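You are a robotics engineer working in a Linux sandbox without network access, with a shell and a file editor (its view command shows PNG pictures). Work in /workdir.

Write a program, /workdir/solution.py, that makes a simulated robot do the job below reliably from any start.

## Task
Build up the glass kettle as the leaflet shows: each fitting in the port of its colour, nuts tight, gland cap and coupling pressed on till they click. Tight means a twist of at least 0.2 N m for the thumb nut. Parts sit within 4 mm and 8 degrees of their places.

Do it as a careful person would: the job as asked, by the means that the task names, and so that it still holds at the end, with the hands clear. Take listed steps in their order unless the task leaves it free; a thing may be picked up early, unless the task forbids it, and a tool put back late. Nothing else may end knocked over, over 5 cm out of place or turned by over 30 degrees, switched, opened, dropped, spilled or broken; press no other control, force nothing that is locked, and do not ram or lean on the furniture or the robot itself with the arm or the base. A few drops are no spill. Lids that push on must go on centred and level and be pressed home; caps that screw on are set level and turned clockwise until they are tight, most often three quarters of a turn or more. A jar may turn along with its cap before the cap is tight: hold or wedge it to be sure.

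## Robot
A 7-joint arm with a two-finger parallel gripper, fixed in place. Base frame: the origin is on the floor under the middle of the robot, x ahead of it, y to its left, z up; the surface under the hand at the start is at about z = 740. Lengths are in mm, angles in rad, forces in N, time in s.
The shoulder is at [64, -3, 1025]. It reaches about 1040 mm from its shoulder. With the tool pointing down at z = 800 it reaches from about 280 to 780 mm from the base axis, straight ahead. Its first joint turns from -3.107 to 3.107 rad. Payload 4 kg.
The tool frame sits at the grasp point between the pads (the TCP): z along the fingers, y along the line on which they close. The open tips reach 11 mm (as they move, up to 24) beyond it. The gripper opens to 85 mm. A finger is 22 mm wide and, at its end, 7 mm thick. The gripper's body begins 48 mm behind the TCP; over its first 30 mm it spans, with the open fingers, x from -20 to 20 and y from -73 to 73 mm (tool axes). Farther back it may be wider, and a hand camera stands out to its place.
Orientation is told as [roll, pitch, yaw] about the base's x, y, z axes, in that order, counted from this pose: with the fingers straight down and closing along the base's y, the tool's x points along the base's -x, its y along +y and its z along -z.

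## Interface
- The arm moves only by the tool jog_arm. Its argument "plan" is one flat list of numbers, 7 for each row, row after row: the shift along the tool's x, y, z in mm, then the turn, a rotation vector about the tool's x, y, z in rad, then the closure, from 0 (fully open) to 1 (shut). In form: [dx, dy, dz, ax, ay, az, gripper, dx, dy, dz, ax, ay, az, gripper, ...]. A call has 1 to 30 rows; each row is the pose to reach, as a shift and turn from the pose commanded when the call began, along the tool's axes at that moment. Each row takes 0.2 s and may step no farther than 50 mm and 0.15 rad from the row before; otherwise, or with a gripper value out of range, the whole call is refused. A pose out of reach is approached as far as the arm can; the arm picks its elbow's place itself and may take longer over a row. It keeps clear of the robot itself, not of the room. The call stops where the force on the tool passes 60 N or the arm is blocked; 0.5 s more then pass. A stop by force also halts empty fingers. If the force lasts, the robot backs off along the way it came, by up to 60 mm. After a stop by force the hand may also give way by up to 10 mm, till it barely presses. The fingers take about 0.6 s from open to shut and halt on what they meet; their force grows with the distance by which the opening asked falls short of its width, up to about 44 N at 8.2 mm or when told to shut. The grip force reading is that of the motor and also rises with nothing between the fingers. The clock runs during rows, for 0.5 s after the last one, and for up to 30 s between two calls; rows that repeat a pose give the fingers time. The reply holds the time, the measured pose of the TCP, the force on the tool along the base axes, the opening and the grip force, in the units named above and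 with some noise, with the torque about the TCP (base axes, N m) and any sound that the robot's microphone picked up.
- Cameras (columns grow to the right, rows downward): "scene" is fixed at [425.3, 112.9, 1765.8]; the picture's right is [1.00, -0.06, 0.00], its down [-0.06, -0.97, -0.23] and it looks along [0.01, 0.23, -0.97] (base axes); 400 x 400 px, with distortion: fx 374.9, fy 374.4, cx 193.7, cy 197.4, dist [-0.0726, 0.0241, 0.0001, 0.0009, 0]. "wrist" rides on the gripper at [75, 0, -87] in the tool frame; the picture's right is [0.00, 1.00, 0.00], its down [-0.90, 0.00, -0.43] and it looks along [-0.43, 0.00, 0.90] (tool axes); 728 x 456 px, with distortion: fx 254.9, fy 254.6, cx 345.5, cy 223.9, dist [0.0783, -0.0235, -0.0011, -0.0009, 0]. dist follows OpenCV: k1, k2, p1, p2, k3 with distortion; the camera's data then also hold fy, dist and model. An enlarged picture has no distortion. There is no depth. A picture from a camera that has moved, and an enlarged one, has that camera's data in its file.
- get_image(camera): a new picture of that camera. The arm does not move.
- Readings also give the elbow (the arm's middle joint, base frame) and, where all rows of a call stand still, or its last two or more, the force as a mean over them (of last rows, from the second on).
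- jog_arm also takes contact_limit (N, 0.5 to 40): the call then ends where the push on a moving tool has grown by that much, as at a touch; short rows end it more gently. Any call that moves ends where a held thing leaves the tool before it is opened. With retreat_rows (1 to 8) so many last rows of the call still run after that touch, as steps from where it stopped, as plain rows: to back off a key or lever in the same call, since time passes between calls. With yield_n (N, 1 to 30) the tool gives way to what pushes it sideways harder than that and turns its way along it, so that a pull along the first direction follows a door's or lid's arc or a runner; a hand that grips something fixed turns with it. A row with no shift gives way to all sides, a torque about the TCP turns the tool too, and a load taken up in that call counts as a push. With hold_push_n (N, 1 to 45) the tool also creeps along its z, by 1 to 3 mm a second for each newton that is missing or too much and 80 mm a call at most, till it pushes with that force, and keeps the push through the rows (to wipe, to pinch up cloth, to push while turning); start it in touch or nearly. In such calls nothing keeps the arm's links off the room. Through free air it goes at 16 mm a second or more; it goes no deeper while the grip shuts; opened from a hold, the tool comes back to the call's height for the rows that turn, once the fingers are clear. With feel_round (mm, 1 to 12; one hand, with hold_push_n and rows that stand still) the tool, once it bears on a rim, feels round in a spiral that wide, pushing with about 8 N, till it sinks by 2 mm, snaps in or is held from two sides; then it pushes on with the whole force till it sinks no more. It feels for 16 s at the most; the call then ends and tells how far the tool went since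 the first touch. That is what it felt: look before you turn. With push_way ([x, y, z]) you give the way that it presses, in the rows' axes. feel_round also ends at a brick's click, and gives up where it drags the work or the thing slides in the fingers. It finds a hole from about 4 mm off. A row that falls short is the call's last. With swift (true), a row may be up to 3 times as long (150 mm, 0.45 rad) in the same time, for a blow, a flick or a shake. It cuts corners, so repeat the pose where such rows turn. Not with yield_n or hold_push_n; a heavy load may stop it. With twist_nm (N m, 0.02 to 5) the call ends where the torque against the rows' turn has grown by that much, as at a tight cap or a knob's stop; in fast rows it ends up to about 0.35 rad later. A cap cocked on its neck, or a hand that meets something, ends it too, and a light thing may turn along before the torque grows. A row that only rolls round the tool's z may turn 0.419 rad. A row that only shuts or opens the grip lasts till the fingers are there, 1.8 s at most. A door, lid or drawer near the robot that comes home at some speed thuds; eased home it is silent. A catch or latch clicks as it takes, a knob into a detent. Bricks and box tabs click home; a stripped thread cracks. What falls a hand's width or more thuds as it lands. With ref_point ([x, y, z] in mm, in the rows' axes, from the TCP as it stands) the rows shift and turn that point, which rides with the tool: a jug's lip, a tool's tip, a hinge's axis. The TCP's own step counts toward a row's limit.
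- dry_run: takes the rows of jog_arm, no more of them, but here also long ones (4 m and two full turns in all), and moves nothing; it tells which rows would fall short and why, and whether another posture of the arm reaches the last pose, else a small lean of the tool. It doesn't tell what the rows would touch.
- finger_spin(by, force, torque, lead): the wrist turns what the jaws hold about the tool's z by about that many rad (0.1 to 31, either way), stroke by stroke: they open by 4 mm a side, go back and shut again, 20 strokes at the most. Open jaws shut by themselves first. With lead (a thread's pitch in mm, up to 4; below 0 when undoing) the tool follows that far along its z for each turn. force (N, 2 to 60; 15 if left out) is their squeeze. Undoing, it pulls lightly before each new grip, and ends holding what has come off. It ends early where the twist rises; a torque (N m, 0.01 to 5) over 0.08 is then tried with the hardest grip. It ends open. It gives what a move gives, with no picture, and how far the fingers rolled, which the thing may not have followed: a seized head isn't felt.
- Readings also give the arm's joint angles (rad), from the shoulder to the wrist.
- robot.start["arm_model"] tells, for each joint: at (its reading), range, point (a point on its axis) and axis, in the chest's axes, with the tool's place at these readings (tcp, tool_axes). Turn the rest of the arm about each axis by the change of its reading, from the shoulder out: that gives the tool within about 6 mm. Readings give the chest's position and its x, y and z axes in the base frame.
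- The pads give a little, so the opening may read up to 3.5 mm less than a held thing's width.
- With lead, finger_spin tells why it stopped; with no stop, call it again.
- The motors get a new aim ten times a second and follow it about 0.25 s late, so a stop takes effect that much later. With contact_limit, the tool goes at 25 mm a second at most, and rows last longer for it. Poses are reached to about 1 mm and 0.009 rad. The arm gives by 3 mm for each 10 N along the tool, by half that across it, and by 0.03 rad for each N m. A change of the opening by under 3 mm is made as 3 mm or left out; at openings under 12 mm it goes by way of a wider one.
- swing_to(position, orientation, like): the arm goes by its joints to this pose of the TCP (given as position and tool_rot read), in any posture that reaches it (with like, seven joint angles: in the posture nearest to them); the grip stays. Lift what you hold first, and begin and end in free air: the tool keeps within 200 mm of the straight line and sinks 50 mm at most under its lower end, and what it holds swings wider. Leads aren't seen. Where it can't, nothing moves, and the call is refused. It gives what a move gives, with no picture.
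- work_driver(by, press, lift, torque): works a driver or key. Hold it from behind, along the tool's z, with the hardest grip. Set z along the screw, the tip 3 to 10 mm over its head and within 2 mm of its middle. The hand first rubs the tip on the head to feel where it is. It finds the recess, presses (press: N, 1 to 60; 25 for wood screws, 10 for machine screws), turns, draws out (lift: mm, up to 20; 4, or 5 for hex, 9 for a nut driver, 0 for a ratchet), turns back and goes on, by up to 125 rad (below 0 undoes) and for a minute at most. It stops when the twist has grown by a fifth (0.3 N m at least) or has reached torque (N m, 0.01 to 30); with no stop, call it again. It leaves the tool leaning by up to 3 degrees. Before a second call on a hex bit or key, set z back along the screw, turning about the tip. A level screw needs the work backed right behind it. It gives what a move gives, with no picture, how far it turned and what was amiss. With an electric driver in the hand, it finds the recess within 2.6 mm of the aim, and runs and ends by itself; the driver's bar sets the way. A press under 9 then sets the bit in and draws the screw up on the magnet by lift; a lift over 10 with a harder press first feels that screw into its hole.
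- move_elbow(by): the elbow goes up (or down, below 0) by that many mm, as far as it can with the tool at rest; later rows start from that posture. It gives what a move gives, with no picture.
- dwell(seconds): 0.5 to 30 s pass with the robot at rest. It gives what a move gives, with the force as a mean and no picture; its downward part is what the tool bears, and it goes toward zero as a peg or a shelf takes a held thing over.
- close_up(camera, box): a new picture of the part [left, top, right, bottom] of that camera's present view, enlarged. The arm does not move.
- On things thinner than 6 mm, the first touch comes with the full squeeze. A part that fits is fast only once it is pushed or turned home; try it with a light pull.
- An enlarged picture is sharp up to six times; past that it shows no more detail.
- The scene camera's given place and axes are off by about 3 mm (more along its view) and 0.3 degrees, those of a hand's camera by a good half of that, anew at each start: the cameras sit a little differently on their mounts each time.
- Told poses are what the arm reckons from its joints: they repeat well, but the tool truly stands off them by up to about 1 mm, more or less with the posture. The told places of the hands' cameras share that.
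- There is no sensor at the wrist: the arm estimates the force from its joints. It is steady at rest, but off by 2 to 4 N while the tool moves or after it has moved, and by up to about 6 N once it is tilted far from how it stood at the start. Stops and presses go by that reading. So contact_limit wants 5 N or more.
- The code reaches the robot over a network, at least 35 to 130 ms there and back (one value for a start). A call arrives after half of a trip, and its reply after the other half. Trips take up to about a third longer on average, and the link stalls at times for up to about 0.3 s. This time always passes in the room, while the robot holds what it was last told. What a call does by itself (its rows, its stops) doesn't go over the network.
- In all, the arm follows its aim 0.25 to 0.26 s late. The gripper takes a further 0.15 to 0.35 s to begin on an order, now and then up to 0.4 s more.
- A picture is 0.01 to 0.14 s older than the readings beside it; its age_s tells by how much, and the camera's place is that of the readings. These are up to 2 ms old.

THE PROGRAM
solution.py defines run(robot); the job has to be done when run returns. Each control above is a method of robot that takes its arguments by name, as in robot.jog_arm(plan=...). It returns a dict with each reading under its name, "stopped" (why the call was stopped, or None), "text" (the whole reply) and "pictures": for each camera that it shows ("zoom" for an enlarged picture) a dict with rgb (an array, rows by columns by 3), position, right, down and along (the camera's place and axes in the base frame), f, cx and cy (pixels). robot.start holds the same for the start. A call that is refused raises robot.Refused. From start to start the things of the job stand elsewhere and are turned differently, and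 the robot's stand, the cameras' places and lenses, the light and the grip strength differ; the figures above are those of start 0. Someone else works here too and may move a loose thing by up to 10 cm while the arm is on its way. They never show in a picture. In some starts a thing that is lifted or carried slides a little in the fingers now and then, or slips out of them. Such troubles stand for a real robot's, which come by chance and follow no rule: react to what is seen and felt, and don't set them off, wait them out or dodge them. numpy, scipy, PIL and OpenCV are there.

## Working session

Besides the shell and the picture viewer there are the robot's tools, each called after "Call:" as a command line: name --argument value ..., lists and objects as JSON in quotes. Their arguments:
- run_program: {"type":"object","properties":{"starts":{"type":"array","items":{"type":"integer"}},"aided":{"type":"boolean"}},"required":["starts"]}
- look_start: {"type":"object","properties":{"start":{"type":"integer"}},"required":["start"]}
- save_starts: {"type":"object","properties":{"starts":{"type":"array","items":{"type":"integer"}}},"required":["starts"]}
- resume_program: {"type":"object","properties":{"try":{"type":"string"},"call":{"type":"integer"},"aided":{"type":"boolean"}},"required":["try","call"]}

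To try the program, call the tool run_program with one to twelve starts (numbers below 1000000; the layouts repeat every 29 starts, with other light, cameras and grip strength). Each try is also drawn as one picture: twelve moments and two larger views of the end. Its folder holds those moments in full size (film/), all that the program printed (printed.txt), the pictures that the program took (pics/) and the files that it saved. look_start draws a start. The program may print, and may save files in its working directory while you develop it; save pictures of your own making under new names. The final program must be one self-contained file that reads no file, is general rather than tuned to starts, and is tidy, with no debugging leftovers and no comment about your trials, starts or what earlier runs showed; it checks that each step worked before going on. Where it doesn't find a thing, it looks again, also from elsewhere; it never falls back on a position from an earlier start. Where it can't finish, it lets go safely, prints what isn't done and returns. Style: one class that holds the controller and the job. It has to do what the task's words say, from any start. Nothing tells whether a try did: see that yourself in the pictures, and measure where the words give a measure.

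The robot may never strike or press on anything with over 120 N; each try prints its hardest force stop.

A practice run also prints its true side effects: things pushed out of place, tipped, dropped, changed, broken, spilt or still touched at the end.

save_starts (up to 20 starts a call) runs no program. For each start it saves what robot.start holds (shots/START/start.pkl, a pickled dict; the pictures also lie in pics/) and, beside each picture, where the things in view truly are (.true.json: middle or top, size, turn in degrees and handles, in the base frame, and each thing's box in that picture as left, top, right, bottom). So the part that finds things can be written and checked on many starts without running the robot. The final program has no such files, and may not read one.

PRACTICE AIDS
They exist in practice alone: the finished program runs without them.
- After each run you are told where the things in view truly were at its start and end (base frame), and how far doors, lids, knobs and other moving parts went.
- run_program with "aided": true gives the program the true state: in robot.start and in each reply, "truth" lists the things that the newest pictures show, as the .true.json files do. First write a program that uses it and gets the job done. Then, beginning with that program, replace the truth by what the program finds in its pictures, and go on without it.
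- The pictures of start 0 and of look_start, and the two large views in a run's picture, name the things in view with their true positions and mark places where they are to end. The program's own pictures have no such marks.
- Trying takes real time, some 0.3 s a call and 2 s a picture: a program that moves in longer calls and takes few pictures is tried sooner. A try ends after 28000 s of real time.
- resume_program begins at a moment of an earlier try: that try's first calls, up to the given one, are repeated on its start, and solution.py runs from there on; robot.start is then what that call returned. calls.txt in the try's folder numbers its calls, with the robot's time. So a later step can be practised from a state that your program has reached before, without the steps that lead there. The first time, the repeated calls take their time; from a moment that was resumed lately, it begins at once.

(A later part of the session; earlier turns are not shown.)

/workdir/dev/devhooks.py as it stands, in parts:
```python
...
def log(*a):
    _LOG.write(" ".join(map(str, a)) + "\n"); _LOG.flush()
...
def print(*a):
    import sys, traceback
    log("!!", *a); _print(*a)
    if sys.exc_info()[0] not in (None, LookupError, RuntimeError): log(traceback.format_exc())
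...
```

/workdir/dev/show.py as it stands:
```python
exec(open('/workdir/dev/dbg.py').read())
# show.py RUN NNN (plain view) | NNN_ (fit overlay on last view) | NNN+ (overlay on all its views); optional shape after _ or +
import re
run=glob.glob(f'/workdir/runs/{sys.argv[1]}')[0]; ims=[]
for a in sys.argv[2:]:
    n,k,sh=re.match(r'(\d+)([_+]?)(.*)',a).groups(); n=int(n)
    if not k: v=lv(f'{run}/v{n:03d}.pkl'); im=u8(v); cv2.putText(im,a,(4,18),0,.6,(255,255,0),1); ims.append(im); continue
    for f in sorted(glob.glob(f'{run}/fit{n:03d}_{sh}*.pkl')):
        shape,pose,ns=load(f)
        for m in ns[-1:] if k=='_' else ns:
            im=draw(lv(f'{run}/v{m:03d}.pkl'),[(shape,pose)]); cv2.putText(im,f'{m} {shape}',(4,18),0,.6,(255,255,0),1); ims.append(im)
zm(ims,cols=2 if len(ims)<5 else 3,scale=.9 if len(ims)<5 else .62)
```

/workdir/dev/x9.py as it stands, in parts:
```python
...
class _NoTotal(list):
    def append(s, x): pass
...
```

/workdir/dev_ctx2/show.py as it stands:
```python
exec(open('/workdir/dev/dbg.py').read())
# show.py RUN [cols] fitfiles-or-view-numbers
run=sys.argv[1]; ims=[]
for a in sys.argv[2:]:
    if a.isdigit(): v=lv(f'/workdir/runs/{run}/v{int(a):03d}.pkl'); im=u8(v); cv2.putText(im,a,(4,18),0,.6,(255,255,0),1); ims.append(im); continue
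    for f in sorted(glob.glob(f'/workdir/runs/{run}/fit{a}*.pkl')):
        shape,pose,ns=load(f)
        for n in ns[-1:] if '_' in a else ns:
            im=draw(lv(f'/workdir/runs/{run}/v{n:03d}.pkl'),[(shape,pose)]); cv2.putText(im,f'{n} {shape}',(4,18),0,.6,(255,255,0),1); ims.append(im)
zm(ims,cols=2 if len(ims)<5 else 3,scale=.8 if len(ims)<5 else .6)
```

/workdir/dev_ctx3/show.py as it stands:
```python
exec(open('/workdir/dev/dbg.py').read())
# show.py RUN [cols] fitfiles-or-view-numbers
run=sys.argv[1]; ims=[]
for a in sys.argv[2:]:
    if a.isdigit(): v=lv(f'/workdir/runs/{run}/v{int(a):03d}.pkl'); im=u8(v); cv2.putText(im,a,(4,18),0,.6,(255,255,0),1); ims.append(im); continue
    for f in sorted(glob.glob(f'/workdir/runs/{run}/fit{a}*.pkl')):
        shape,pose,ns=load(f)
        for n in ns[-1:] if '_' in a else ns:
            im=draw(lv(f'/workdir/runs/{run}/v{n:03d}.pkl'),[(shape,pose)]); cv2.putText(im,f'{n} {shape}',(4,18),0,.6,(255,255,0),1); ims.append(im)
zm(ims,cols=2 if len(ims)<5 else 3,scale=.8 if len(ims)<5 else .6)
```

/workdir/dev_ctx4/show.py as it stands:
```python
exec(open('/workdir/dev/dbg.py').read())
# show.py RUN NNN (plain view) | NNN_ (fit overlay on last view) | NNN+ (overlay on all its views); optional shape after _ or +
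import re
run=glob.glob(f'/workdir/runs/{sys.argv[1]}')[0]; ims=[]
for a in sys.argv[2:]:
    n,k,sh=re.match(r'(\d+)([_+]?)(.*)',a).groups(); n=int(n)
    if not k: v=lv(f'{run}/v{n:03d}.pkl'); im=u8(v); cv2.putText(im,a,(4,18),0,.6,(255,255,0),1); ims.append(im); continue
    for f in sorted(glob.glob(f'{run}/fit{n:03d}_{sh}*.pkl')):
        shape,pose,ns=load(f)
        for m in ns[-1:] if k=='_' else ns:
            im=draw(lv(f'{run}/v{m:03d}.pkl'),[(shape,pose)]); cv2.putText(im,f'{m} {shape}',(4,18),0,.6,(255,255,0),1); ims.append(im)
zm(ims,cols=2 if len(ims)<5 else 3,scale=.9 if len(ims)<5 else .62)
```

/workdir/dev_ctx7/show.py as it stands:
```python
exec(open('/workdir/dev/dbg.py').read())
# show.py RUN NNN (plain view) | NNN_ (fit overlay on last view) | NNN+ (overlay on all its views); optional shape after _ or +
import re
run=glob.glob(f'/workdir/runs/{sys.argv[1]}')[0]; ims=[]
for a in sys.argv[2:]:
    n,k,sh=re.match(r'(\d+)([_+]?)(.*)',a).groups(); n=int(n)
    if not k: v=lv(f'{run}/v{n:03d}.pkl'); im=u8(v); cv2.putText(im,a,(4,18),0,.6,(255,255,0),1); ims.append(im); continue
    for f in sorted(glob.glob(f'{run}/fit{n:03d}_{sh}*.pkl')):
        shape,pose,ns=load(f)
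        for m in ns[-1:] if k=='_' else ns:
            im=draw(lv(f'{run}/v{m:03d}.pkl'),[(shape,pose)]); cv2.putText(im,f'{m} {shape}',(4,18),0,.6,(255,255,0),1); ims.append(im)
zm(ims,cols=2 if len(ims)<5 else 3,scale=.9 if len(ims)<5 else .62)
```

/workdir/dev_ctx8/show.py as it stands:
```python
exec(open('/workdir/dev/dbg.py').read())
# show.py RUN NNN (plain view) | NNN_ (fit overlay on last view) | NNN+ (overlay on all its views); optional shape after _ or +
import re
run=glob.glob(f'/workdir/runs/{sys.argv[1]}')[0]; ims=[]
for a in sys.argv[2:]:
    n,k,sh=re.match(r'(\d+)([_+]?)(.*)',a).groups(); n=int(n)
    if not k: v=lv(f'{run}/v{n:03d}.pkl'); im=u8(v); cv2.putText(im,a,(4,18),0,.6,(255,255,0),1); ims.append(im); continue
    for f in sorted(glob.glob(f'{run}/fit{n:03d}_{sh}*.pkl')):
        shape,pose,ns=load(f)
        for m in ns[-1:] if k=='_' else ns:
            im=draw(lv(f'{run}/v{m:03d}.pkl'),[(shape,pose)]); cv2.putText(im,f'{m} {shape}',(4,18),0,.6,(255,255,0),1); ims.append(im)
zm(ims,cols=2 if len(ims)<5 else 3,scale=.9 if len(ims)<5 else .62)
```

```bash
cd /workdir && cat dev/d_find.py
```

```text
# ---------------------------------------------------------------- finding things

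# What marks a part in a picture: the mark's height on the part, the merit that a true sighting usually has,
# and rings (map, inner radius, outer radius, weight).
MARKS = {
    "plate": (10, 1.2, ((DARK_MAP, 50, 59, 1), (DARK_MAP, 66, 80, -0.7), (RED_MAP, 22, 52, 3),
                        (YELLOW_MAP, 22, 52, 3), (BLUE_MAP, 22, 52, 3))),
    "ring": (12, 1.6, ((RED_MAP, 45, 59, 1), (RED_MAP, 30, 41, -0.5), (RED_MAP, 63, 72, -0.5))),
    "coupling": (13, 1.6, ((GREEN_MAP, 0, 10, 1), (GREEN_MAP, 16, 22, -1))),
    "stopper": (23, 1.7, ((YELLOW_MAP, 0, 10, 1), (YELLOW_MAP, 16, 22, -1))),
    "nozzle": (24, 1.6, ((BLUE_MAP, 0, 10, 1), (BLUE_MAP, 16, 22, -1))),
    "funnel": (38.5, 1.38, ((YELLOW_MAP, 0, 10, 1), (YELLOW_MAP, 16, 22, -1))),
    "pocket": (78, 1.5, ((RED_MAP, 0, 10, 1), (RED_MAP, 16, 22, -1))),
    "stirrer": (27, 1.25, ((LIGHT_MAP, 0, 13, 1), (LIGHT_MAP, 26, 36, -1))),
    "nut": (16, 1.5, ((LIGHT_MAP, 5, 12, 1), (LIGHT_MAP, 15, 20, -1), (DARK_MAP, 0, 3.5, 0.3))),
    "condenser": (52, 0.92, ((BLUE_MAP, 0, 11, 1), (BLUE_MAT_MAP, 0, 11, 1), (BLUE_MAP, 18, 26, -1),
                            (BLUE_MAT_MAP, 18, 26, -1))),
    "cap": (10, 1.2, ((DARK_MAP, 0, 12, 1), (DARK_MAP, 17, 23, -1))),
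    "gland": (44, 1.0, ((LIGHT_MAP, 6, 13, 1), (DARK_MAP, 0, 4.5, 1), (DARK_MAP, 6, 13, -1),
                        (LIGHT_MAP, 22, 34, -0.5))),
    "thermometer": (84, 1.38, ((LIGHT_MAP, 0, 13, 1), (DARK_MAP, 0, 13, 0.5), (LIGHT_MAP, 20, 27, -1),
                              (DARK_MAP, 20, 27, -0.5))),
    "dial": (10.5, 1.55, ((EDGE_MAP, 15, 18, 1), (EDGE_MAP, 4, 9, -0.5), (EDGE_MAP, 21, 25, -0.5),
                         (LIGHT_MAP, 4, 14, 1), (LIGHT_MAP, 0, 1, -0.5))),
}
LOOKS = np.zeros((AIR, 8))
LOOKS[[RED, YELLOW, BLUE, GREEN], [RED_MAP, YELLOW_MAP, BLUE_MAP, GREEN_MAP]] = 1
LOOKS[[BLACK, HOLE, WHITE, STEEL, GLASS, BLADES], DARK_MAP] = 1, 1, 0.3, 0.6, 0.5, 0.3
LOOKS[[WHITE, STEEL, GLASS, BLADES, COIL], LIGHT_MAP] = 1, 1, 1, 1, 0.7
LOOKS[COIL, [BLUE_MAP, BLUE_MAT_MAP]] = 1
TEMPLATE_ANGLES = np.linspace(0, np.pi, 19)


def level_maps(view, grid, height):
    maps = colour_maps(view)
    return np.dstack([rectify(view, np.ascontiguousarray(maps[..., k:k + 4]), grid, height) for k in (0, 4)]) / np.float32(255)


def find_flange(views):
    """Likely places of the kettle's dark flange, the best first."""
    cell = 4.0
    grid = grid_round(np.array([400.0, 0.0]), np.eye(3), 700, 900, cell)
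    total = 0
    for view in views:
        maps = level_maps(view, grid, 95)
        dark = maps[..., DARK_MAP]
        band = ring_mean(dark, 65, 79, cell) - (ring_mean(dark, 0, 55, cell) + ring_mean(dark, 88, 108, cell)) / 2
        total = total + (np.maximum(band, 0) * ring_mean(maps[..., MAT_MAP], 88, 108, cell)
                         * (0.3 + ring_mean(maps[..., LIGHT_MAP], 0, 55, cell)) * ring_mean(maps.sum(-1), 65, 79, cell))
    rows, columns = np.nonzero((total == ndimage.maximum_filter(total, 25)) & (total > 0.02))
    return list(grid_points(grid, rows, columns, 0 * rows)[np.argsort(-total[rows, columns])])


def find_marks(views, grid, shapes, heights):
    """For each shape, the points where the views agree on its mark, the likeliest first."""
    volumes, edges = {shape: [] for shape in shapes}, [edge_map(view) for view in views]
    for height in heights:
        maps = sum(np.dstack([level_maps(view, grid, height), rectify(view, image, grid, height)])
                   for view, image in zip(views, edges))
        maps /= np.maximum(maps[..., :EDGE_MAP].sum(-1, keepdims=True), 1.5) + 0.3
        for shape, volume in volumes.items():
            volume.append(np.int16(1000 * sum(weight * ring_mean(maps[..., k], inner, outer, grid[1])
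                                              for k, inner, outer, weight in MARKS[shape][2])))
    marks = {}
    for shape, volume in volumes.items():
        volume = np.array(volume) + np.linspace(0.9, 0, np.size(volume)).reshape(np.shape(volume))
        layers, rows, columns = np.nonzero((volume == ndimage.maximum_filter(volume, (7, 9, 9))) & (volume > 100))
        order = np.argsort(-volume[layers, rows, columns])
        marks[shape] = grid_points(grid, rows, columns, heights[layers])[order]
    return marks


@lru_cache(maxsize=None)
def templates_of(shape):
    """Sample points on and round a shape and their weights on the colour maps, for each angle of view."""
    faces, length = SHAPES[shape], length_of(shape)
    radius = faces[:, [2, 4]].max()
    cell = max(0.7, np.sqrt(length * radius) / 60)
    all_points, all_weights = np.zeros((len(TEMPLATE_ANGLES), 200, 3)), np.zeros((len(TEMPLATE_ANGLES), 200, 8))
    for k, angle in enumerate(TEMPLATE_ANGLES):
        toward = np.array([np.sin(angle), 0, np.cos(angle)])
        half = length / 2 * abs(toward[0]) + radius * abs(toward[2]) + 8
        u, v = np.meshgrid(np.arange(-half, half, cell), np.arange(-radius - 8, radius + 8, cell))
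        plane = (u[..., None] * np.cross(toward, [0, 1, 0]) + v[..., None] * [0, 1, 0]).reshape(-1, 3)
        rays = unit(plane - 420 * toward)
        eye = UP * length / 2 + 420 * toward
        distance, material = cast(faces, eye, rays)
        gap, nearest = ndimage.distance_transform_edt((material == AIR).reshape(u.shape), return_indices=True)
        nearest, gap = np.ravel_multi_index(tuple(nearest), u.shape).ravel(), gap.ravel() * cell
        points = eye + rays * distance[nearest, None]
        shares = np.sqrt(np.bincount(material, minlength=AIR + 1)[:AIR] * LOOKS.any(1))
        shares[[GLASS, BLADES, HOLE]] *= 0.6, 0.6, 2
        shares, used = shares / max(shares.sum(), 1), 0
        for kind in np.flatnonzero(shares > 0.04):
            for sign, among in ((1, gap == 0), (-1, (gap > 2.5) & (gap < 7))):
                among = np.flatnonzero(among & (material[nearest] == kind))
                among = among[np.linspace(0, len(among) - 1, min(len(among), int(100 * shares[kind]))).astype(int)]
                all_points[k, used:used + len(among)] = points[among]
                all_weights[k, used:used + len(among)] = sign * shares[kind] * LOOKS[kind] / max(len(among), 1)
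                used += len(among)
    return np.float32(all_points), np.float32(all_weights / 255)


def likeness(shape, feet, axes, views):
    """How much the views look like the shape standing on these feet along these axes."""
    points, weights = templates_of(shape)
    total = 0
    for view in views:
        toward = unit(view["eye"] - feet - axes * length_of(shape) / 2)
        nearest = np.round(np.arccos(np.clip((toward * axes).sum(1), -1, 1)) / TEMPLATE_ANGLES[1]).astype(int)
        samples = feet[:, None] + points[nearest] @ frame(axes, toward + 1e-6).transpose(0, 2, 1)
        maps = colour_maps(view)
        pixels = np.clip(project(view, samples)[0].round().astype(int), 0, np.array(maps.shape[1::-1]) - 1)
        total = total + np.einsum("nkc,nkc->n", maps[pixels[..., 1], pixels[..., 0]], weights[nearest])
    return total / len(views)


def resemblance(shape, pose, view, others):
    """How well one view bears out a shape's edges and colours, allowing for the error of the camera's place."""
    pose, support = fit(shape, pose, [view], [1, 1, 1, 0.003, 0.003, 0.003], reach=1.5, finest=0.5, others=others)
    return support + likeness(shape, pose[0][None], pose[1][None, :, 2], [view])[0]


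def lowest_point(shape, feet, axes):
    """Heights above the table of the lowest points of a shape."""
    radii, heights = SHAPES[shape][:, [2, 4]].ravel(), SHAPES[shape][:, [3, 5]].ravel()
    if shape == "stirrer":
        radii = np.minimum(radii, 21.0)  # it rests on two of its blades
    rise = axes[..., 2:]
    return feet[..., 2] - TABLE_Z + (heights * rise - radii * np.sqrt(np.maximum(1 - rise ** 2, 0))).min(-1)


def match_at(shape, mark, views, stance):
    """How much the views look like a shape with its mark near a point, at best, and at what pose.

    stance is 1 for upright, -1 for upside down and 0 for lying or leaning.
    """
    random = np.random.default_rng(0)
    height, length = MARKS[shape][0], length_of(shape)
    if stance:
        axes = np.tile(stance * UP, (40, 1))
        marks = mark + random.normal(0, 1, axes.shape) * [2, 2, 6]
    else:
        level = heading(np.linspace(0, 2 * np.pi, int(length), endpoint=False))
        level[:, 2] = resting_pose(shape, mark, 0.0, 0)[1][2, 2]
        axes = unit(np.vstack([level + rise * UP for rise in (-0.1, 0.0, 0.1)] + [sphere(int(3 * length))]))
        axes = axes[np.abs(axes[:, 2]) < (0.95 if length > 80 else 0.35)]
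        marks = mark + 0 * axes
        afloat = lowest_point(shape, marks - axes * height, axes) - 3
        marks[:, 2] -= np.clip(afloat, -15, 15) * (np.abs(axes[:, 2]) < 0.3) * (afloat < 45)
    shifts = {"condenser": (-26, -13, 0, 13, 26), "stirrer": (-14, 0, 14), "gland": (0, 18)}.get(shape, (0,))
    marks, axes = np.vstack([marks + shift * axes for shift in shifts]), np.tile(axes, (len(shifts), 1))
    for scatter in (3.5, 2.5, 1.5, 1.0, 0.0):
        feet = marks - axes * height
        lowest = lowest_point(shape, feet, axes)
        scores = (likeness(shape, feet, axes, views) + 0.02 * np.minimum(lowest + 2, 0)
                  - 0.003 * np.clip(lowest - 2, 0, 10 if stance > 0 else 40))
        order = np.argsort(-scores)
        best = np.r_[order[:5], order[5:][np.abs(axes[order[5:], 2]) < 0.3][:4]]
        if not scatter:
            return scores[best[0]], (feet[best[0]], frame(axes[best[0]]))
        parents = np.repeat(best, 12)
        tilt = random.normal(0, scatter / max(length / 2, 40), (len(parents), 3)) * (stance == 0)
        marks = np.vstack([marks[best], marks[parents] + random.normal(0, scatter, (len(parents), 3))])
        axes = np.vstack([axes[best], unit(axes[parents] + tilt)])


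def plate_at(centre, views):
    """The pose of the head plate near a point, turned as its coloured ports tell."""
    grid = grid_round(centre, np.eye(3), 52, 52, 2.0)
    maps = sum(level_maps(view, grid, centre[2] - TABLE_Z + 12) for view in views)
    rows, columns = np.indices(maps.shape[:2]) - 26
    places = (columns + 1j * rows) * (np.hypot(rows, columns) < 26)
    spin = sum((maps[..., colour] * places).sum() * (port[0] - 1j * port[1]) for colour, port in PORTS.items())
    return centre - 10 * UP, turn(UP * np.angle(spin))


def in_kettle(kettle, pose):
    return np.linalg.norm((pose[0] - kettle[0])[:2]) < 45


def leaning_in(kettle, views):
    """The likeliest poses of the stirrer, if it leans on the ring inside the kettle."""
    floor = [(x, y, 28) for x, y in itertools.product(range(-36, 37, 6), repeat=2) if np.hypot(x, y) < 38]
    rests = placed(kettle, 40 * heading(np.arange(72) * np.pi / 36) + 114 * UP)
    feet = np.repeat(placed(kettle, floor), len(rests), 0)
    axes = unit(np.tile(rests, (len(floor), 1)) - feet)
    return [(feet[k], frame(axes[k])) for k in np.argsort(-likeness("stirrer", feet, axes, views))[:6]]


def middle_of(shape, pose):
    return placed(pose, UP * length_of(shape) / 2)


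def depth_in(shape, pose, points):
    """How deep points lie within a shape's outer surface; below zero outside of it."""
    local = placed(inverse(pose), points)[..., None, :]
    x, y, r0, h0, r1, h1, _ = SHAPES[shape].T
    height = np.clip(local[..., 2], np.minimum(h0, h1), np.maximum(h0, h1))
    share = (height - h0) / (h1 - h0)
    radius = np.where(np.abs(h1 - h0) < 0.1, np.maximum(r0, r1), r0 + share * (r1 - r0))
    across = np.hypot(local[..., 0] - x, local[..., 1] - y)
    depth = np.where(shape == "ring", 8 - np.abs(across - 52), radius - across)
    outside = np.hypot(np.minimum(depth, 0), local[..., 2] - height)
    return np.where(outside > 0, -outside, depth).max(-1)


def views_of(point, views, kettle, count):
    """The views that show a point best."""
    def shows(view):
        way = point + np.linspace(0.02, 0.4, 12)[:, None] * (view["eye"] - point)
        hidden = (np.hypot(*(way - kettle[0])[:, :2].T) < 83) & (np.abs(way[:, 2] - kettle[0][2] - 60) < 45)
        return (in_picture(view, project(view, point)[0], 12) and not behind_hand(view, point[None])[0]
                and (not hidden.any() or np.hypot(*(point - kettle[0])[:2]) < 60))

    return sorted(filter(shows, views), key=lambda view: np.linalg.norm(view["eye"] - point) / view["f"]
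                  / unit(view["eye"] - point)[2])[:count]


def sightings(shape, all_marks, batch, views, kettle, known):
    """Poses that the views suggest for a shape near one batch of its marks, the best first."""
    def free_marks(kind, count):
        marks = all_marks[kind][batch * count:(batch + 1) * count]
        for other, pose in known:
            marks = marks[depth_in(other, pose, marks) < -3]
        return [(mark, chosen) for mark in marks for chosen in [views_of(mark, views, kettle, 4)] if len(chosen) > 1]

    matches = []
    for mark, chosen in free_marks(shape, {"plate": 2, "ring": 2, "stirrer": 40, "thermometer": 30}.get(shape, 16)):
        if shape in ("plate", "ring"):
            foot, axes = plate_at(mark, chosen) if shape == "plate" else (mark - 12 * UP, np.eye(3))
            if foot[2] < TABLE_Z + 30:
                matches.append((0.5, (foot * [1, 1, 0] + TABLE_Z * UP, axes), chosen, 1))
            leans = np.vstack([np.zeros(3), 0.2 * heading(np.arange(6) * np.pi / 3)])
            tilted = [fit(shape, (foot, turn(lean) @ axes), chosen, [5, 5, 5, 0.1, 0.1, 0.1], 6, 5, 1.3) for lean in leans]
            matches.append((0.4, max(tilted, key=lambda result: result[1])[0], chosen, 0))
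        else:
            stances = {"stirrer": (0,), "thermometer": (0, -1)}.get(shape, (1, 0, -1))
            matches += [(*match_at(shape, mark, chosen, stance), chosen, stance) for stance in stances]
    inside = views_of(placed(kettle, 112 * UP), views, kettle, 4)
    ring_on = any(other == "ring" and in_kettle(kettle, pose) for other, pose in known)
    if shape == "stirrer" and batch == 0 and ring_on and len(inside) > 1:
        matches += [(0.5, pose, inside, 0) for pose in leaning_in(kettle, inside)]
    found = []
    for stance, count in ((1, 7), (0, 10 if shape in ("stirrer", "thermometer") else 4), (-1, 2)):
        for score, pose, chosen, _ in sorted((m for m in matches if m[3] == stance), key=lambda m: -m[0])[:count]:
            tilt = 0.01 if stance and shape != "ring" else 0.04
            pose, support = fit(shape, pose, chosen, [3, 3, 3, tilt, tilt, 0.06], search=4, reach=3, finest=1.3,
                                others=known)
            found.append((score + support + 0.12 * (stance > 0), pose))
    found.sort(key=lambda entry: -entry[0])
    dials = [(mark - 90 * UP, np.eye(3)) for mark, _ in free_marks("dial", 2)] if shape == "thermometer" else []
    return dials + [pose for k, (merit, pose) in enumerate(found) if merit > found[0][0] - 0.6
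                    and not any(np.linalg.norm(middle_of(shape, pose) - middle_of(shape, better)) < 10
                                and angle_between(pose[1][:, 2], better[1][:, 2]) < 0.3 for _, better in found[:k])]
```

```bash
cd /workdir && python3 dev/show.py 032_start151 231 247 254 259
```

```text
(no output)
```

View /workdir/pics/m.png

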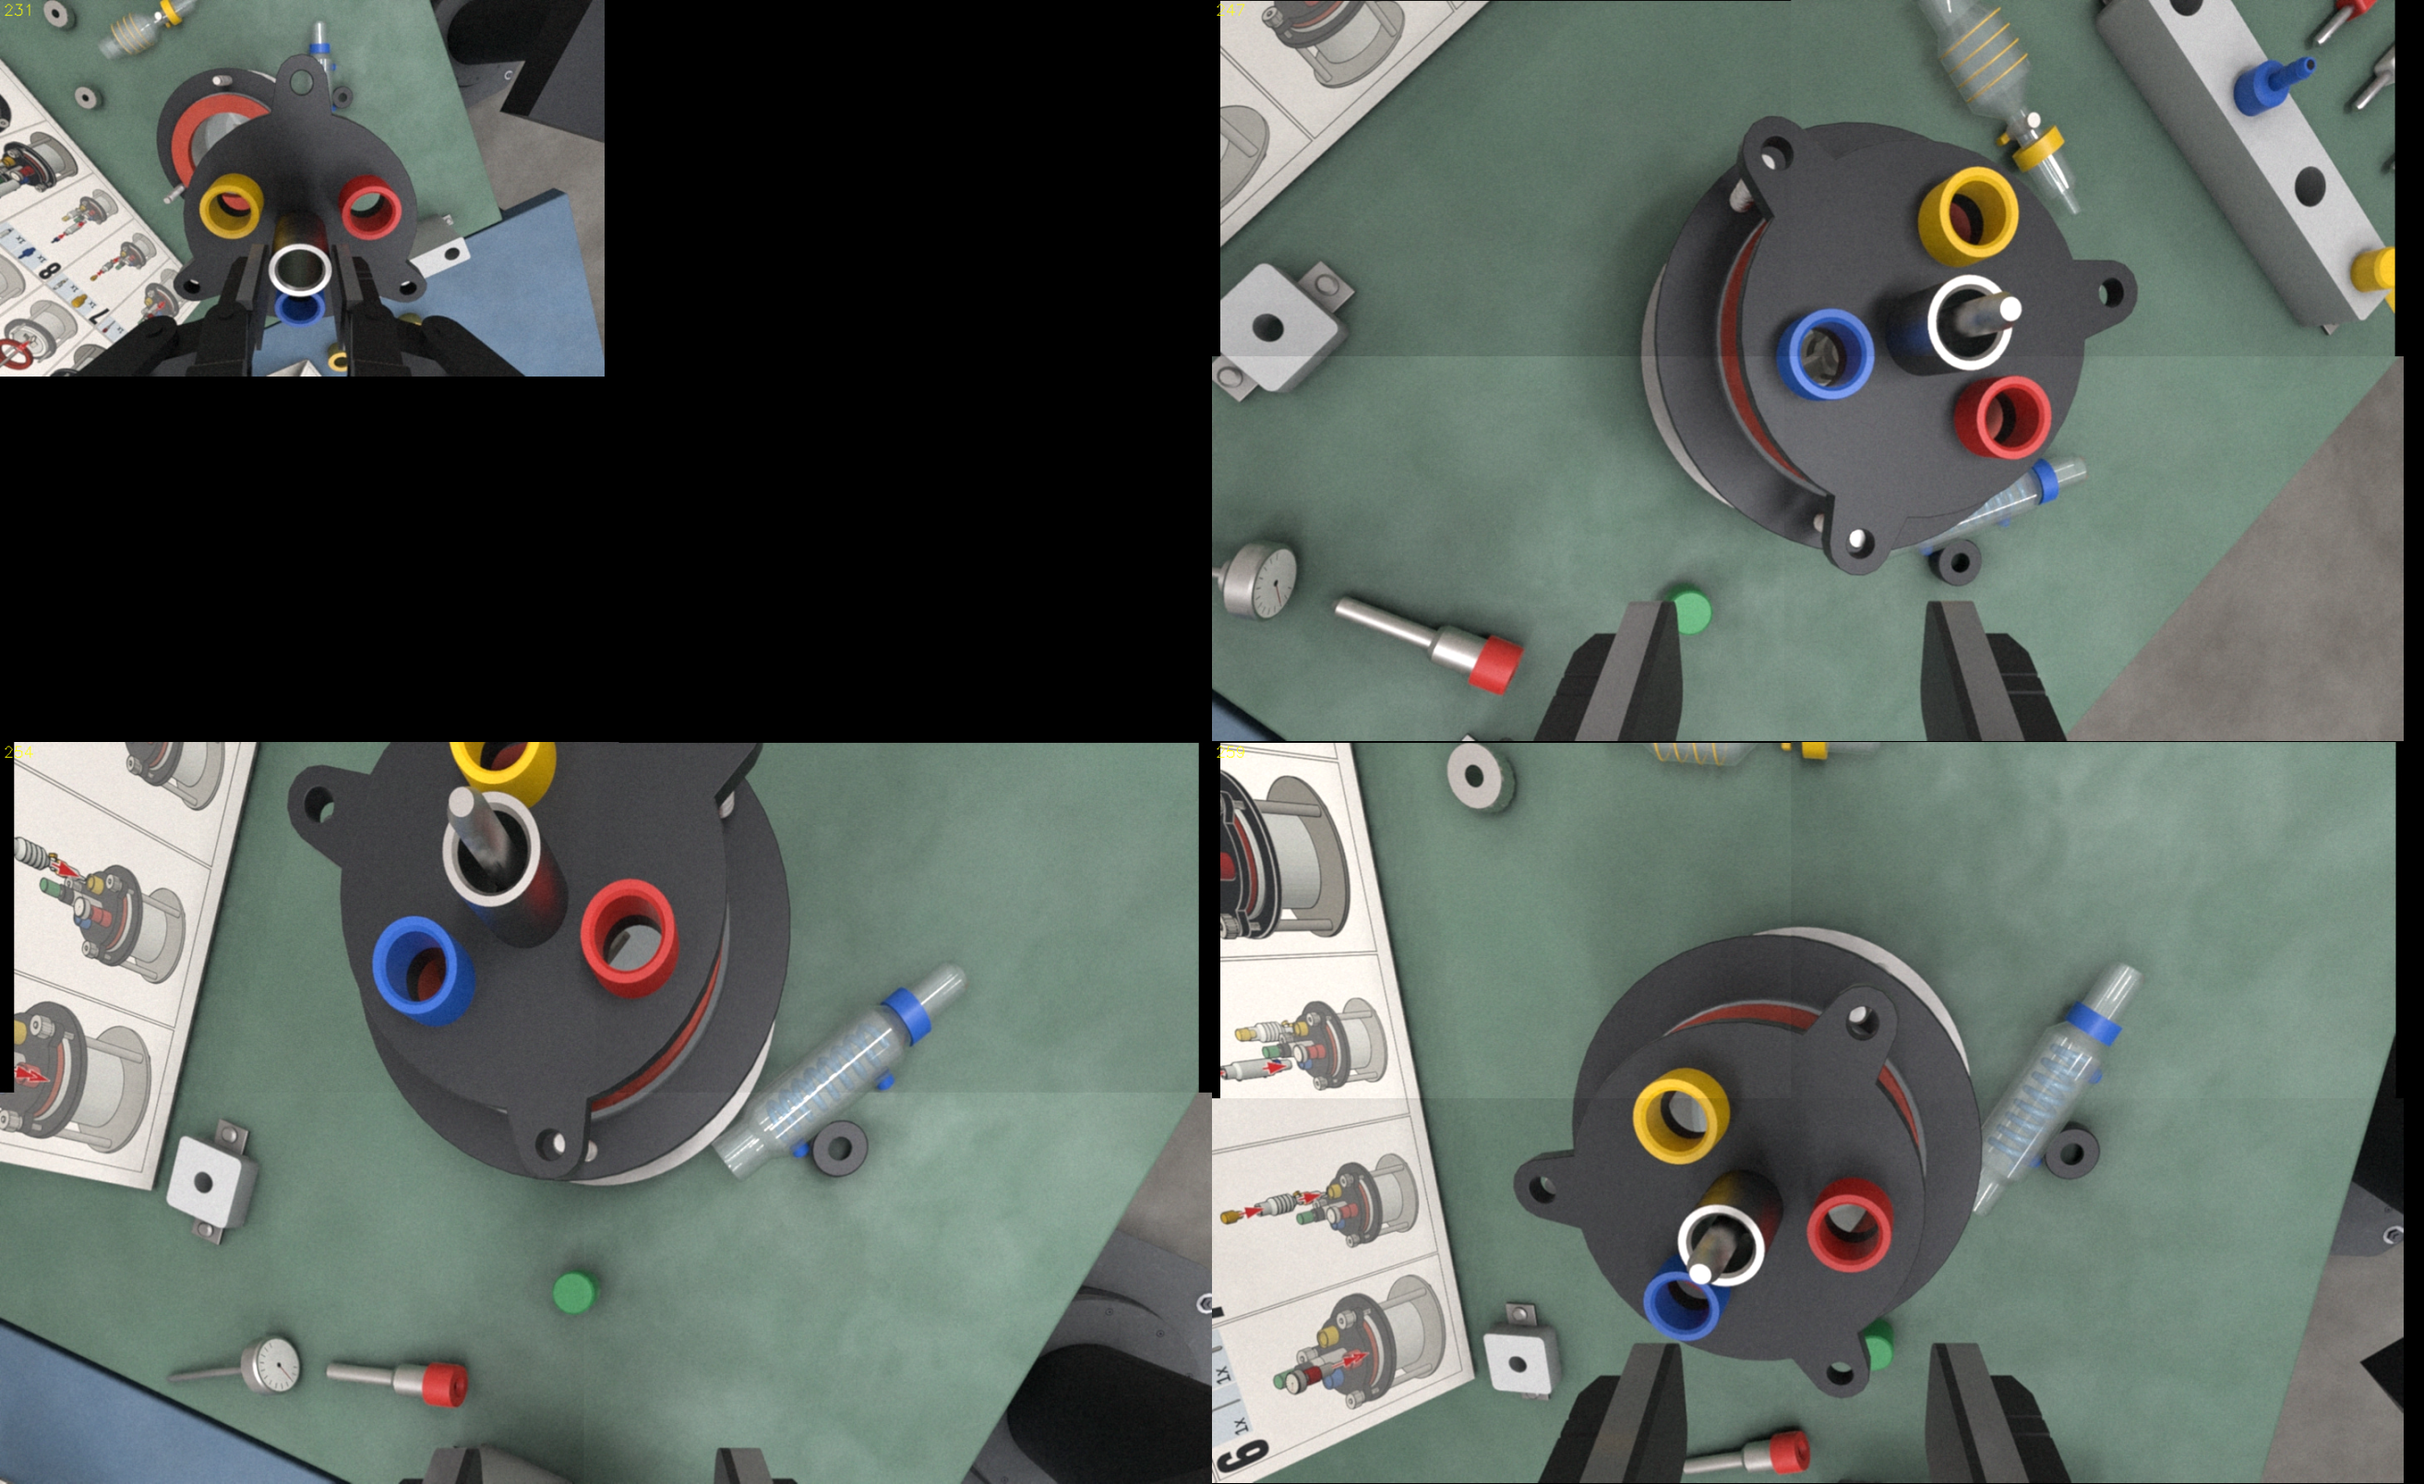

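```bash
cd /workdir && for d in runs/030_* runs/032_*; do python3 - "$d" <<'E'
import sys,re,numpy as np
d=sys.argv[1]; out=[]
for l in open(d+'/log.txt'):
    m=re.match(r'HELD (\d+) ([a-z 0-9]+?) \[(.*?)\] \[(.*?)\]',l)
    if m:
        v=np.array(m[3].split(),float); r=np.array(m[4].split(),float)
        if np.linalg.norm(v)>2.5 or np.linalg.norm(r)>3: out.append('%s %.0fmm/%.0f°'%(m[2][:5],np.linalg.norm(v),np.linalg.norm(r)))
    if l.startswith('!! Try'): out.append('!'+l[17:45].strip())
print(d[5:],'; '.join(out)[:400])
E
done
```

```text
030_start100 
030_start101 !the fingers can't get round
030_start102 stirr 1mm/3°; pocke 3mm/11°
030_start103 stirr 1mm/4°; !the cap isn't where it was.; !the cap isn't where it was.; !the cap isn't where it was.
030_start104 stirr 3mm/7°
030_start97 !the fingers can't get round; !the ring slipped out of the; !the ring isn't to be found.
030_start98 !the fingers can't get round; !the nut 2 isn't where it was; !the nut 2 doesn't sit in its
030_start99 coupl 1mm/19°
032_start145 !the funnel doesn't sit in it; !the funnel doesn't sit in it
032_start146 pocke 3mm/1°
032_start147 ring 1mm/5°; !the ring doesn't go in.; stirr 2mm/8°; therm 2mm/7°; !the condenser slipped out of
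032_start148 stirr 3mm/7°; !there is no way to take the; !there is no way to take the; !there is no way to take the; !there is no way to take the; !there is no way to take the
032_start149 !the condenser isn't where it; !the cap isn't where it was.
032_start150 plate 7mm/1°; funne 1mm/4°
032_start151 !the ring slipped out of the; stirr 9mm/7°; plate 7mm/1°; !the plate slipped out of the; !the plate isn't to be found.; !the plate isn't to be found.; !the plate isn't to be found.; !the plate isn't to be found.; !the plate isn't to be found.; !the plate isn't to be found.
032_start152 !the fingers missed the stirr
```

```bash
cd /workdir && W=170 ./B 032_start145 22 1; echo ------; W=170 ./B 032_start147 26 1
```

```text
MEASURE 737 plate d [-0.25 0.16 -0.14] tilt 0.1 ta 0.1 sup 0.54 
 #738 t1258 j 2 p [479.7,398.6,1141.9] f [1.3,0.7,-2.6] w 23.7 51.3 
 #739 swing_to REFUSED it found no way there; nothing moved
 #740 t1262 j 18 p [486.2,388.2,1141.6] f [2.3,-0.3,-1.9] w 23.7 51.4 
 #741 t1263 j 4 p [485.1,387.9,1037.0] f [2.9,-1.0,-4.0] w 23.7 51.4 
HELD 742 funnel [-0.1 0.05 -0.01] [ 0.02 -0.26 -0.03] sup 0.55 was 
 #743 t1265 j 1 p [486.0,387.9,1021.5] f [1.9,-1.5,-1.8] w 23.7 51.0 
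 #744 t1267 j 4 CL p [485.6,388.1,1012.1] f [1.8,-0.7,-3.7] w 23.7 51.0 
 #745 t1268 j 4 CL p [486.1,387.7,1002.2] f [2.6,-0.1,-4.1] w 23.7 51.2 
 #746 t1270 j 4 CL p [485.7,387.6,993.3] f [1.4,-0.4,-3.8] w 23.7 51.6 
 #747 t1272 j 5 CL p [485.6,387.8,979.6] f [2.5,-0.1,-3.1] w 23.7 50.9 
 #748 t1274 j 4 CL p [485.7,387.7,975.0] f [3.9,-0.2,-1.9] w 23.7 51.2 4: TOUCH 
 #749 t1275 j 3 CL p [485.9,388.2,975.0] f [3.1,-0.6,-1.9] w 23.7 51.4 3: TOUCH 
INSERT funnel True [0.01 0.16 0.06]
 #750 t1277 j 1 p [485.9,388.2,975.0] f [3.1,-0.7,-1.5] w 45.5 0.0 
 #751 t1278 j 4 p [501.2,361.9,993.2] f [1.3,0.6,-3.3] w 45.5 0.0 
 #752 t1280 j 2 p [500.4,362.3,1062.9] f [1.9,0.3,-2.3] w 45.5 0.0 
 #753 t1283 swing 0 p [431.6,450.0,1098.1] f [1.9,-2.1,-1.7] w 45.5 0.2 
 #754 t1284 j 2 p [430.8,450.3,1098.2] f [1.9,-2.6,-1.7] w 45.5 0.1 
 #756 t1286 j 5 p [478.8,398.3,1058.4] f [0.6,-0.2,0.4] w 45.5 0.1 
MEASURE 757 funnel d [-1.02 -1.86 -5.96] tilt 1.7 ta 1.8 sup 0.45 
CHECK funnel -5.96
!! Trying again: the funnel doesn't sit in its place.
------
 #128 t157 j 4 CL p [530.7,-117.9,885.5] f [0.4,-2.4,-1.5] w 17.3 41.2 
 #129 t158 j 4 CL p [530.1,-118.4,878.2] f [-0.3,-2.0,2.4] w 17.3 40.8 
 #130 t159 j 1 CL p [530.1,-118.4,876.4] f [-1.5,-2.5,5.8] w 17.3 41.7 
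 #131 t161 j 5 CL p [529.6,-118.5,873.5] f [1.9,0.7,-0.2] w 16.7 41.6 4: TOUCH 
 #132 t162 j 4 CL p [529.6,-118.6,873.9] f [1.7,-1.2,1.0] w 16.7 41.9 3: TOUCH 
 #133 t179 j 1 {push: 16.0,'feel_round': 4.0} p [530.8,-116.3,873.4] f [-10.5,-5.2,8.0] w 17.3 41.9 {'the tool went since the first touch': [1.4,2.3,-0.3]}
 #134 t181 j 4 CL p [531.0,-116.4,873.2] f [0.6,-0.7,-3.3] w 17.3 41.6 3: TOUCH 
 #135 t181 j 1 p [531.3,-116.5,873.3] f [-1.3,-2.5,-2.0] w 17.3 41.5 
 #136 t199 j 1 {push: 16.0,'feel_round': 4.0} p [526.4,-112.9,873.0] f [2.0,0.8,6.6] w 17.3 42.0 {'the tool went since the first touch': [-4.9,3.7,-0.2]}
 #137 t200 j 4 CL p [525.6,-112.6,873.0] f [-0.9,-0.7,-2.1] w 17.3 41.3 3: TOUCH 
 #138 t202 j 5 p [524.9,-113.0,911.4] f [1.0,-2.0,-2.6] w 17.3 41.4 
INSERT ring False [-3.74 6.33 43.77]
 #139 t203 j 5 p [494.8,-58.1,959.8] f [0.7,0.2,-1.3] w 17.3 41.4 
HELD 141 ring [0.14 0.97 0.05] [-0.27 -0.85 -0.08] sup 0.53 was 
 #142 t205 j 5 p [531.7,-119.1,919.6] f [1.8,1.0,-0.5] w 17.3 41.9 
MEASURE 143 kettle d [ 0.08 -0.44 0.09] tilt 0.0 ta 0.0 sup 0.72 
 #144 t206 j 1 p [530.8,-119.0,904.4] f [0.7,-2.7,-1.2] w 17.3 41.9 
 #145 t208 j 4 CL p [530.5,-119.2,894.9] f [0.0,-1.4,-1.1] w 17.3 42.0 
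 #146 t209 j 4 CL p [531.2,-119.9,885.6] f [0.7,-0.1,-3.1] w 17.3 41.8 
 #147 t211 j 4 CL p [530.8,-118.8,876.2] f [-1.1,0.7,0.2] w 17.3 41.9 
 #148 t212 j 5 CL p [530.6,-119.2,872.9] f [1.2,0.9,0.4] w 17.3 41.5 4: TOUCH 
 #149 t214 j 4 CL p [530.6,-119.0,872.9] f [2.8,-1.0,-0.9] w 17.3 42.1 4: TOUCH 
 #150 t231 j 1 {push: 16.0,'feel_round': 4.0} p [533.3,-118.9,872.8] f [0.2,-0.8,7.6] w 17.3 41.9 {'the tool went since the first touch': [2.4,0.1,-0.1]}
 #151 t248 j 1 {push: 16.0,'feel_round': 4.0} p [535.2,-117.8,872.7] f [2.3,-1.9,7.1] w 17.3 41.6 {'the tool went since the first touch': [2.1,1.0,-0.1]}
 #152 t249 j 5 p [533.6,-117.5,907.0] f [0.6,-1.6,-1.6] w 17.3 41.6 
INSERT ring False [-1.07 -0.56 39.33]
!! Trying again: the ring doesn't go in.
```

```bash
cd /workdir && W=190 ./S 032_start147 "PLAN ring" "state.*ring" | head -30; W=170 ./C 032_start147 113 128; W=190 ./S 032_start145 "PLAN funnel" "state.*funnel" | head -40; python3 dev/show.py 032_start145 757+ | tail -1; cp pics/m.png pics/m1.png;  ls runs/032_start147/fit1[0-4]*
```

```text
PLAN ring cost 1.30 on [ 50.23 -13.46 27.95] lean 0 pickz -1.00 open 38 rel 38 short 0 cpu 0.2 
MEASURE 113 ring d [-0.53 -0.1 -0.48] tilt 0.7 rel [ 156.71 -182.67 0.14] tiltabs 0.3 support 0.90 
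JUDGE ring [111,113] [ 320. -231. 746.] tilt 0 merit 1.10
HELD 123 ring [-0.37 -1.27 -0.26] [ 0.01 -4.6 0.03] support 0.43 cpu 0.1 was 
MEASURE 125 kettle d [ 0.02 -0.01 0.04] tilt 0.0 rel [0.01 0.02 0.04] tiltabs 0.0 support 0.61 
INSERT ring False [-3.74 6.33 43.77]
HELD 141 ring [0.14 0.97 0.05] [-0.27 -0.85 -0.08] support 0.53 cpu 0.1 was 
MEASURE 143 kettle d [ 0.08 -0.44 0.09] tilt 0.0 rel [0.44 0.08 0.09] tiltabs 0.0 support 0.72 
INSERT ring False [-1.07 -0.56 39.33]
!! Trying again: the ring doesn't go in.
PLAN ring cost 1.37 on [52. -0. 27.95] lean 0 pickz -1.00 open 38 rel 38 short 0 cpu 0.2 
MEASURE 164 ring d [ 1.01 -0.77 -0.15] tilt 0.4 rel [ 159.15 -179.9 -0. ] tiltabs 0.2 support 0.85 
JUDGE ring [162,164] [ 321. -232. 746.] tilt 0 merit 1.06
HELD 174 ring [-0.04 -1.13 -0.1 ] [-0.25 -0.18 -0.11] support 0.80 cpu 0.1 was 
MEASURE 176 kettle d [ 0.86 -0.43 0.07] tilt 0.0 rel [0.42 0.87 0.07] tiltabs 0.0 support 0.58 
INSERT ring True [ 0.6 0.48 -0.01]
MEASURE 189 ring d [ 0.29 0.46 -0.11] tilt 0.1 rel [-0.46 0.28 99.89] tiltabs 0.1 support 0.96 
CHECK ring -0.11
== state 189 ring
 #114 t138 j 1 p [370.4,-244.7,807.6] f [-0.6,-1.3,-2.5] w 37.6 0.0 
 #115 t140 j 7 CL p [370.4,-244.0,776.4] f [1.3,-1.5,1.0] w 37.6 0.1 
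 #116 t141 j 4 CL p [371.4,-244.3,767.8] f [1.8,-1.0,0.0] w 37.6 0.0 
 #117 t143 j 1 p [371.6,-244.2,767.9] f [1.8,-2.2,-0.2] w 17.3 41.7 
 #118 t144 j 5 p [371.5,-244.2,807.6] f [2.1,-1.8,-1.3] w 17.3 41.9 
 #119 t146 j 4 p [370.6,-244.4,948.8] f [2.8,-1.2,-0.9] w 17.3 41.9 
 #120 t150 swing 0 p [564.9,-180.4,960.1] f [-1.5,-0.7,-1.8] w 17.3 41.9 
 #121 t151 j 2 p [564.2,-181.2,959.9] f [-0.8,-0.5,-1.2] w 17.3 41.4 
HELD 123 ring [-0.37 -1.27 -0.26] [ 0.01 -4.6 0.03] support 0.43 cpu 0.1 was 
 #124 t153 j 5 p [530.5,-118.4,919.0] f [-0.4,0.9,-1.6] w 17.3 41.2 
MEASURE 125 kettle d [ 0.02 -0.01 0.04] tilt 0.0 rel [0.01 0.02 0.04] tiltabs 0.0 support 0.61 
 #126 t154 j 1 p [529.8,-117.9,904.4] f [1.2,-2.5,0.6] w 17.3 41.5 
 #127 t156 j 4 CL p [529.9,-119.2,894.7] f [-0.7,-1.4,-0.1] w 17.3 40.8 
 #128 t157 j 4 CL p [530.7,-117.9,885.5] f [0.4,-2.4,-1.5] w 17.3 41.2 
PLAN funnel cost 1.23 on [ -1.31 -12.35 130.55] lean 60 pickz -0.88 open 46 rel 46 short 0 cpu 1.2 
MEASURE 724 funnel d [0.33 1.04 0.59] tilt 0.5 rel [337.52 7.52 14.58] tiltabs 87.4 support 0.74 
JUDGE funnel [720,722,724] [670. 237. 757.] tilt 87 merit 1.06
MEASURE 737 plate d [-0.25 0.16 -0.14] tilt 0.1 rel [ 0.32 0.25 111.86] tiltabs 0.1 support 0.54 
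HELD 742 funnel [-0.1 0.05 -0.01] [ 0.02 -0.26 -0.03] support 0.55 cpu 0.1 was 
INSERT funnel True [0.01 0.16 0.06]
MEASURE 757 funnel d [-1.02 -1.86 -5.96] tilt 1.7 rel [33.24 16.83 98.11] tiltabs 1.8 support 0.45 
CHECK funnel -5.96
!! Trying again: the funnel doesn't sit in its place.
PLAN funnel cost 0.65 on [ 0. 0. 100.88] lean 0 pickz -1.00 open 56 rel 56 short 0 cpu 1.0 
MEASURE 769 funnel d [1.38 2.4 0.55] tilt 0.0 rel [ 32.51 19.49 104.63] tiltabs 0.0 support 0.62 
JUDGE funnel [763,767,769] [480. 400. 909.] tilt 0 merit 0.78
HELD 779 funnel [0.08 0.28 0.07] [-0.1 0.29 0. ] support 0.70 cpu 0.1 was 
MEASURE 781 plate d [ 0.47 -0.07 0.08] tilt 0.0 rel [ 0.99 0.6 112.08] tiltabs 0.0 support 0.58 
INSERT funnel True [ 0.18 -0.19 0.39]
MEASURE 796 funnel d [-2.63 -0.87 -4.33] tilt 1.8 rel [31.4 16.39 99.73] tiltabs 1.9 support 0.47 
CHECK funnel -4.33
!! Trying again: the funnel doesn't sit in its place.
PLAN funnel cost 0.61 on [ 0. 0. 100.88] lean 0 pickz -1.00 open 56 rel 56 short 0 cpu 0.7 
MEASURE 808 funnel d [2.61 0.87 0.86] tilt 0.0 rel [ 32.63 18.84 104.93] tiltabs 0.0 support 0.66 
JUDGE funnel [802,806,808] [480. 399. 909.] tilt 0 merit 0.97
HELD 818 funnel [-0.37 0.15 -0.21] [-0.04 0.06 -0. ] support 0.59 cpu 0.1 was 
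MEASURE 820 plate d [-0.21 0.24 0.04] tilt 0.0 rel [ 0.29 0.33 112.04] tiltabs 0.0 support 0.62 
INSERT funnel True [0.18 0.53 0.87]
MEASURE 835 funnel d [ 0.13 0.15 -0.15] tilt 0.3 rel [ 32.62 19.06 103.93] tiltabs 0.2 support 0.61 
CHECK funnel -0.15
== state 835 funnel
runs/032_start147/fit1003_condenser.pkl
runs/032_start147/fit1005_plate.pkl
runs/032_start147/fit1019_condenser.pkl
runs/032_start147/fit1025_nozzle.pkl
runs/032_start147/fit1035_nozzle.pkl
runs/032_start147/fit1037_condenser.pkl
runs/032_start147/fit1050_nozzle.pkl
runs/032_start147/fit113_ring.pkl
runs/032_start147/fit123_ring.pkl
runs/032_start147/fit125_kettle.pkl
runs/032_start147/fit141_ring.pkl
runs/032_start147/fit143_kettle.pkl
```

View /workdir/pics/m1.png

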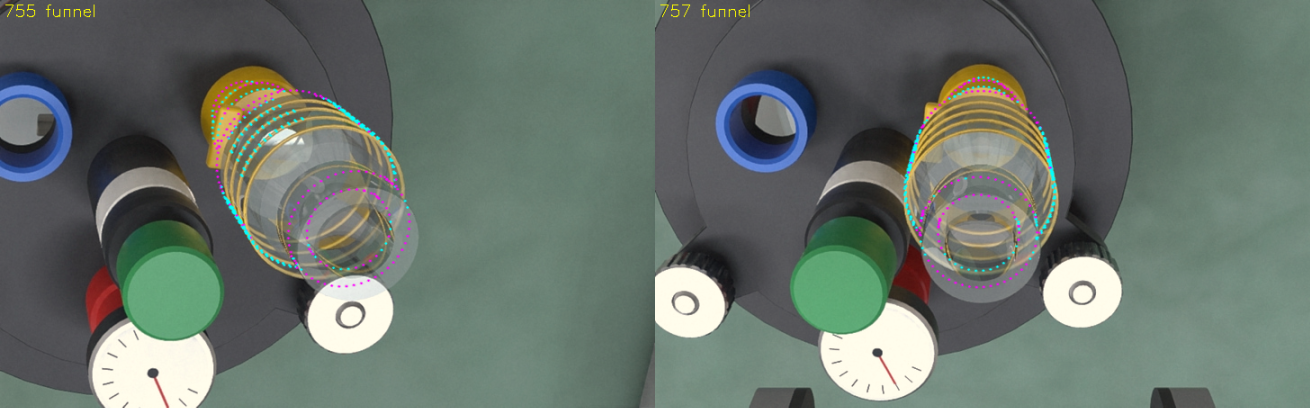

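```bash
cd /workdir && python3 dev/show.py 032_start147 123_ 141_ 174_ 125 | tail -1; W=170 ./C 032_start147 177 184
```

```text
 #177 t285 j 1 p [548.5,-102.0,904.8] f [-2.2,0.0,-0.2] w 16.7 47.9 
 #178 t286 j 4 CL p [548.3,-102.0,895.2] f [1.7,-0.8,-0.1] w 16.7 47.9 
 #179 t288 j 4 CL p [548.1,-102.0,886.2] f [1.6,-1.3,-1.7] w 16.7 48.4 
 #180 t289 j 5 CL p [547.5,-102.1,876.0] f [1.3,0.9,1.4] w 16.7 48.0 
 #181 t291 j 5 CL p [548.5,-101.9,868.1] f [0.2,-1.8,6.0] w 16.7 47.7 
INSERT ring True [ 0.6 0.48 -0.01]
 #182 t293 j 1 p [548.4,-102.0,868.1] f [0.5,-1.5,0.1] w 38.0 0.1 
 #183 t294 j 4 p [549.0,-101.2,900.7] f [1.2,1.3,-1.4] w 38.0 0.0 
 #184 t295 j 1 p [548.4,-100.7,935.4] f [2.3,-1.1,-0.6] w 38.0 0.0 
```

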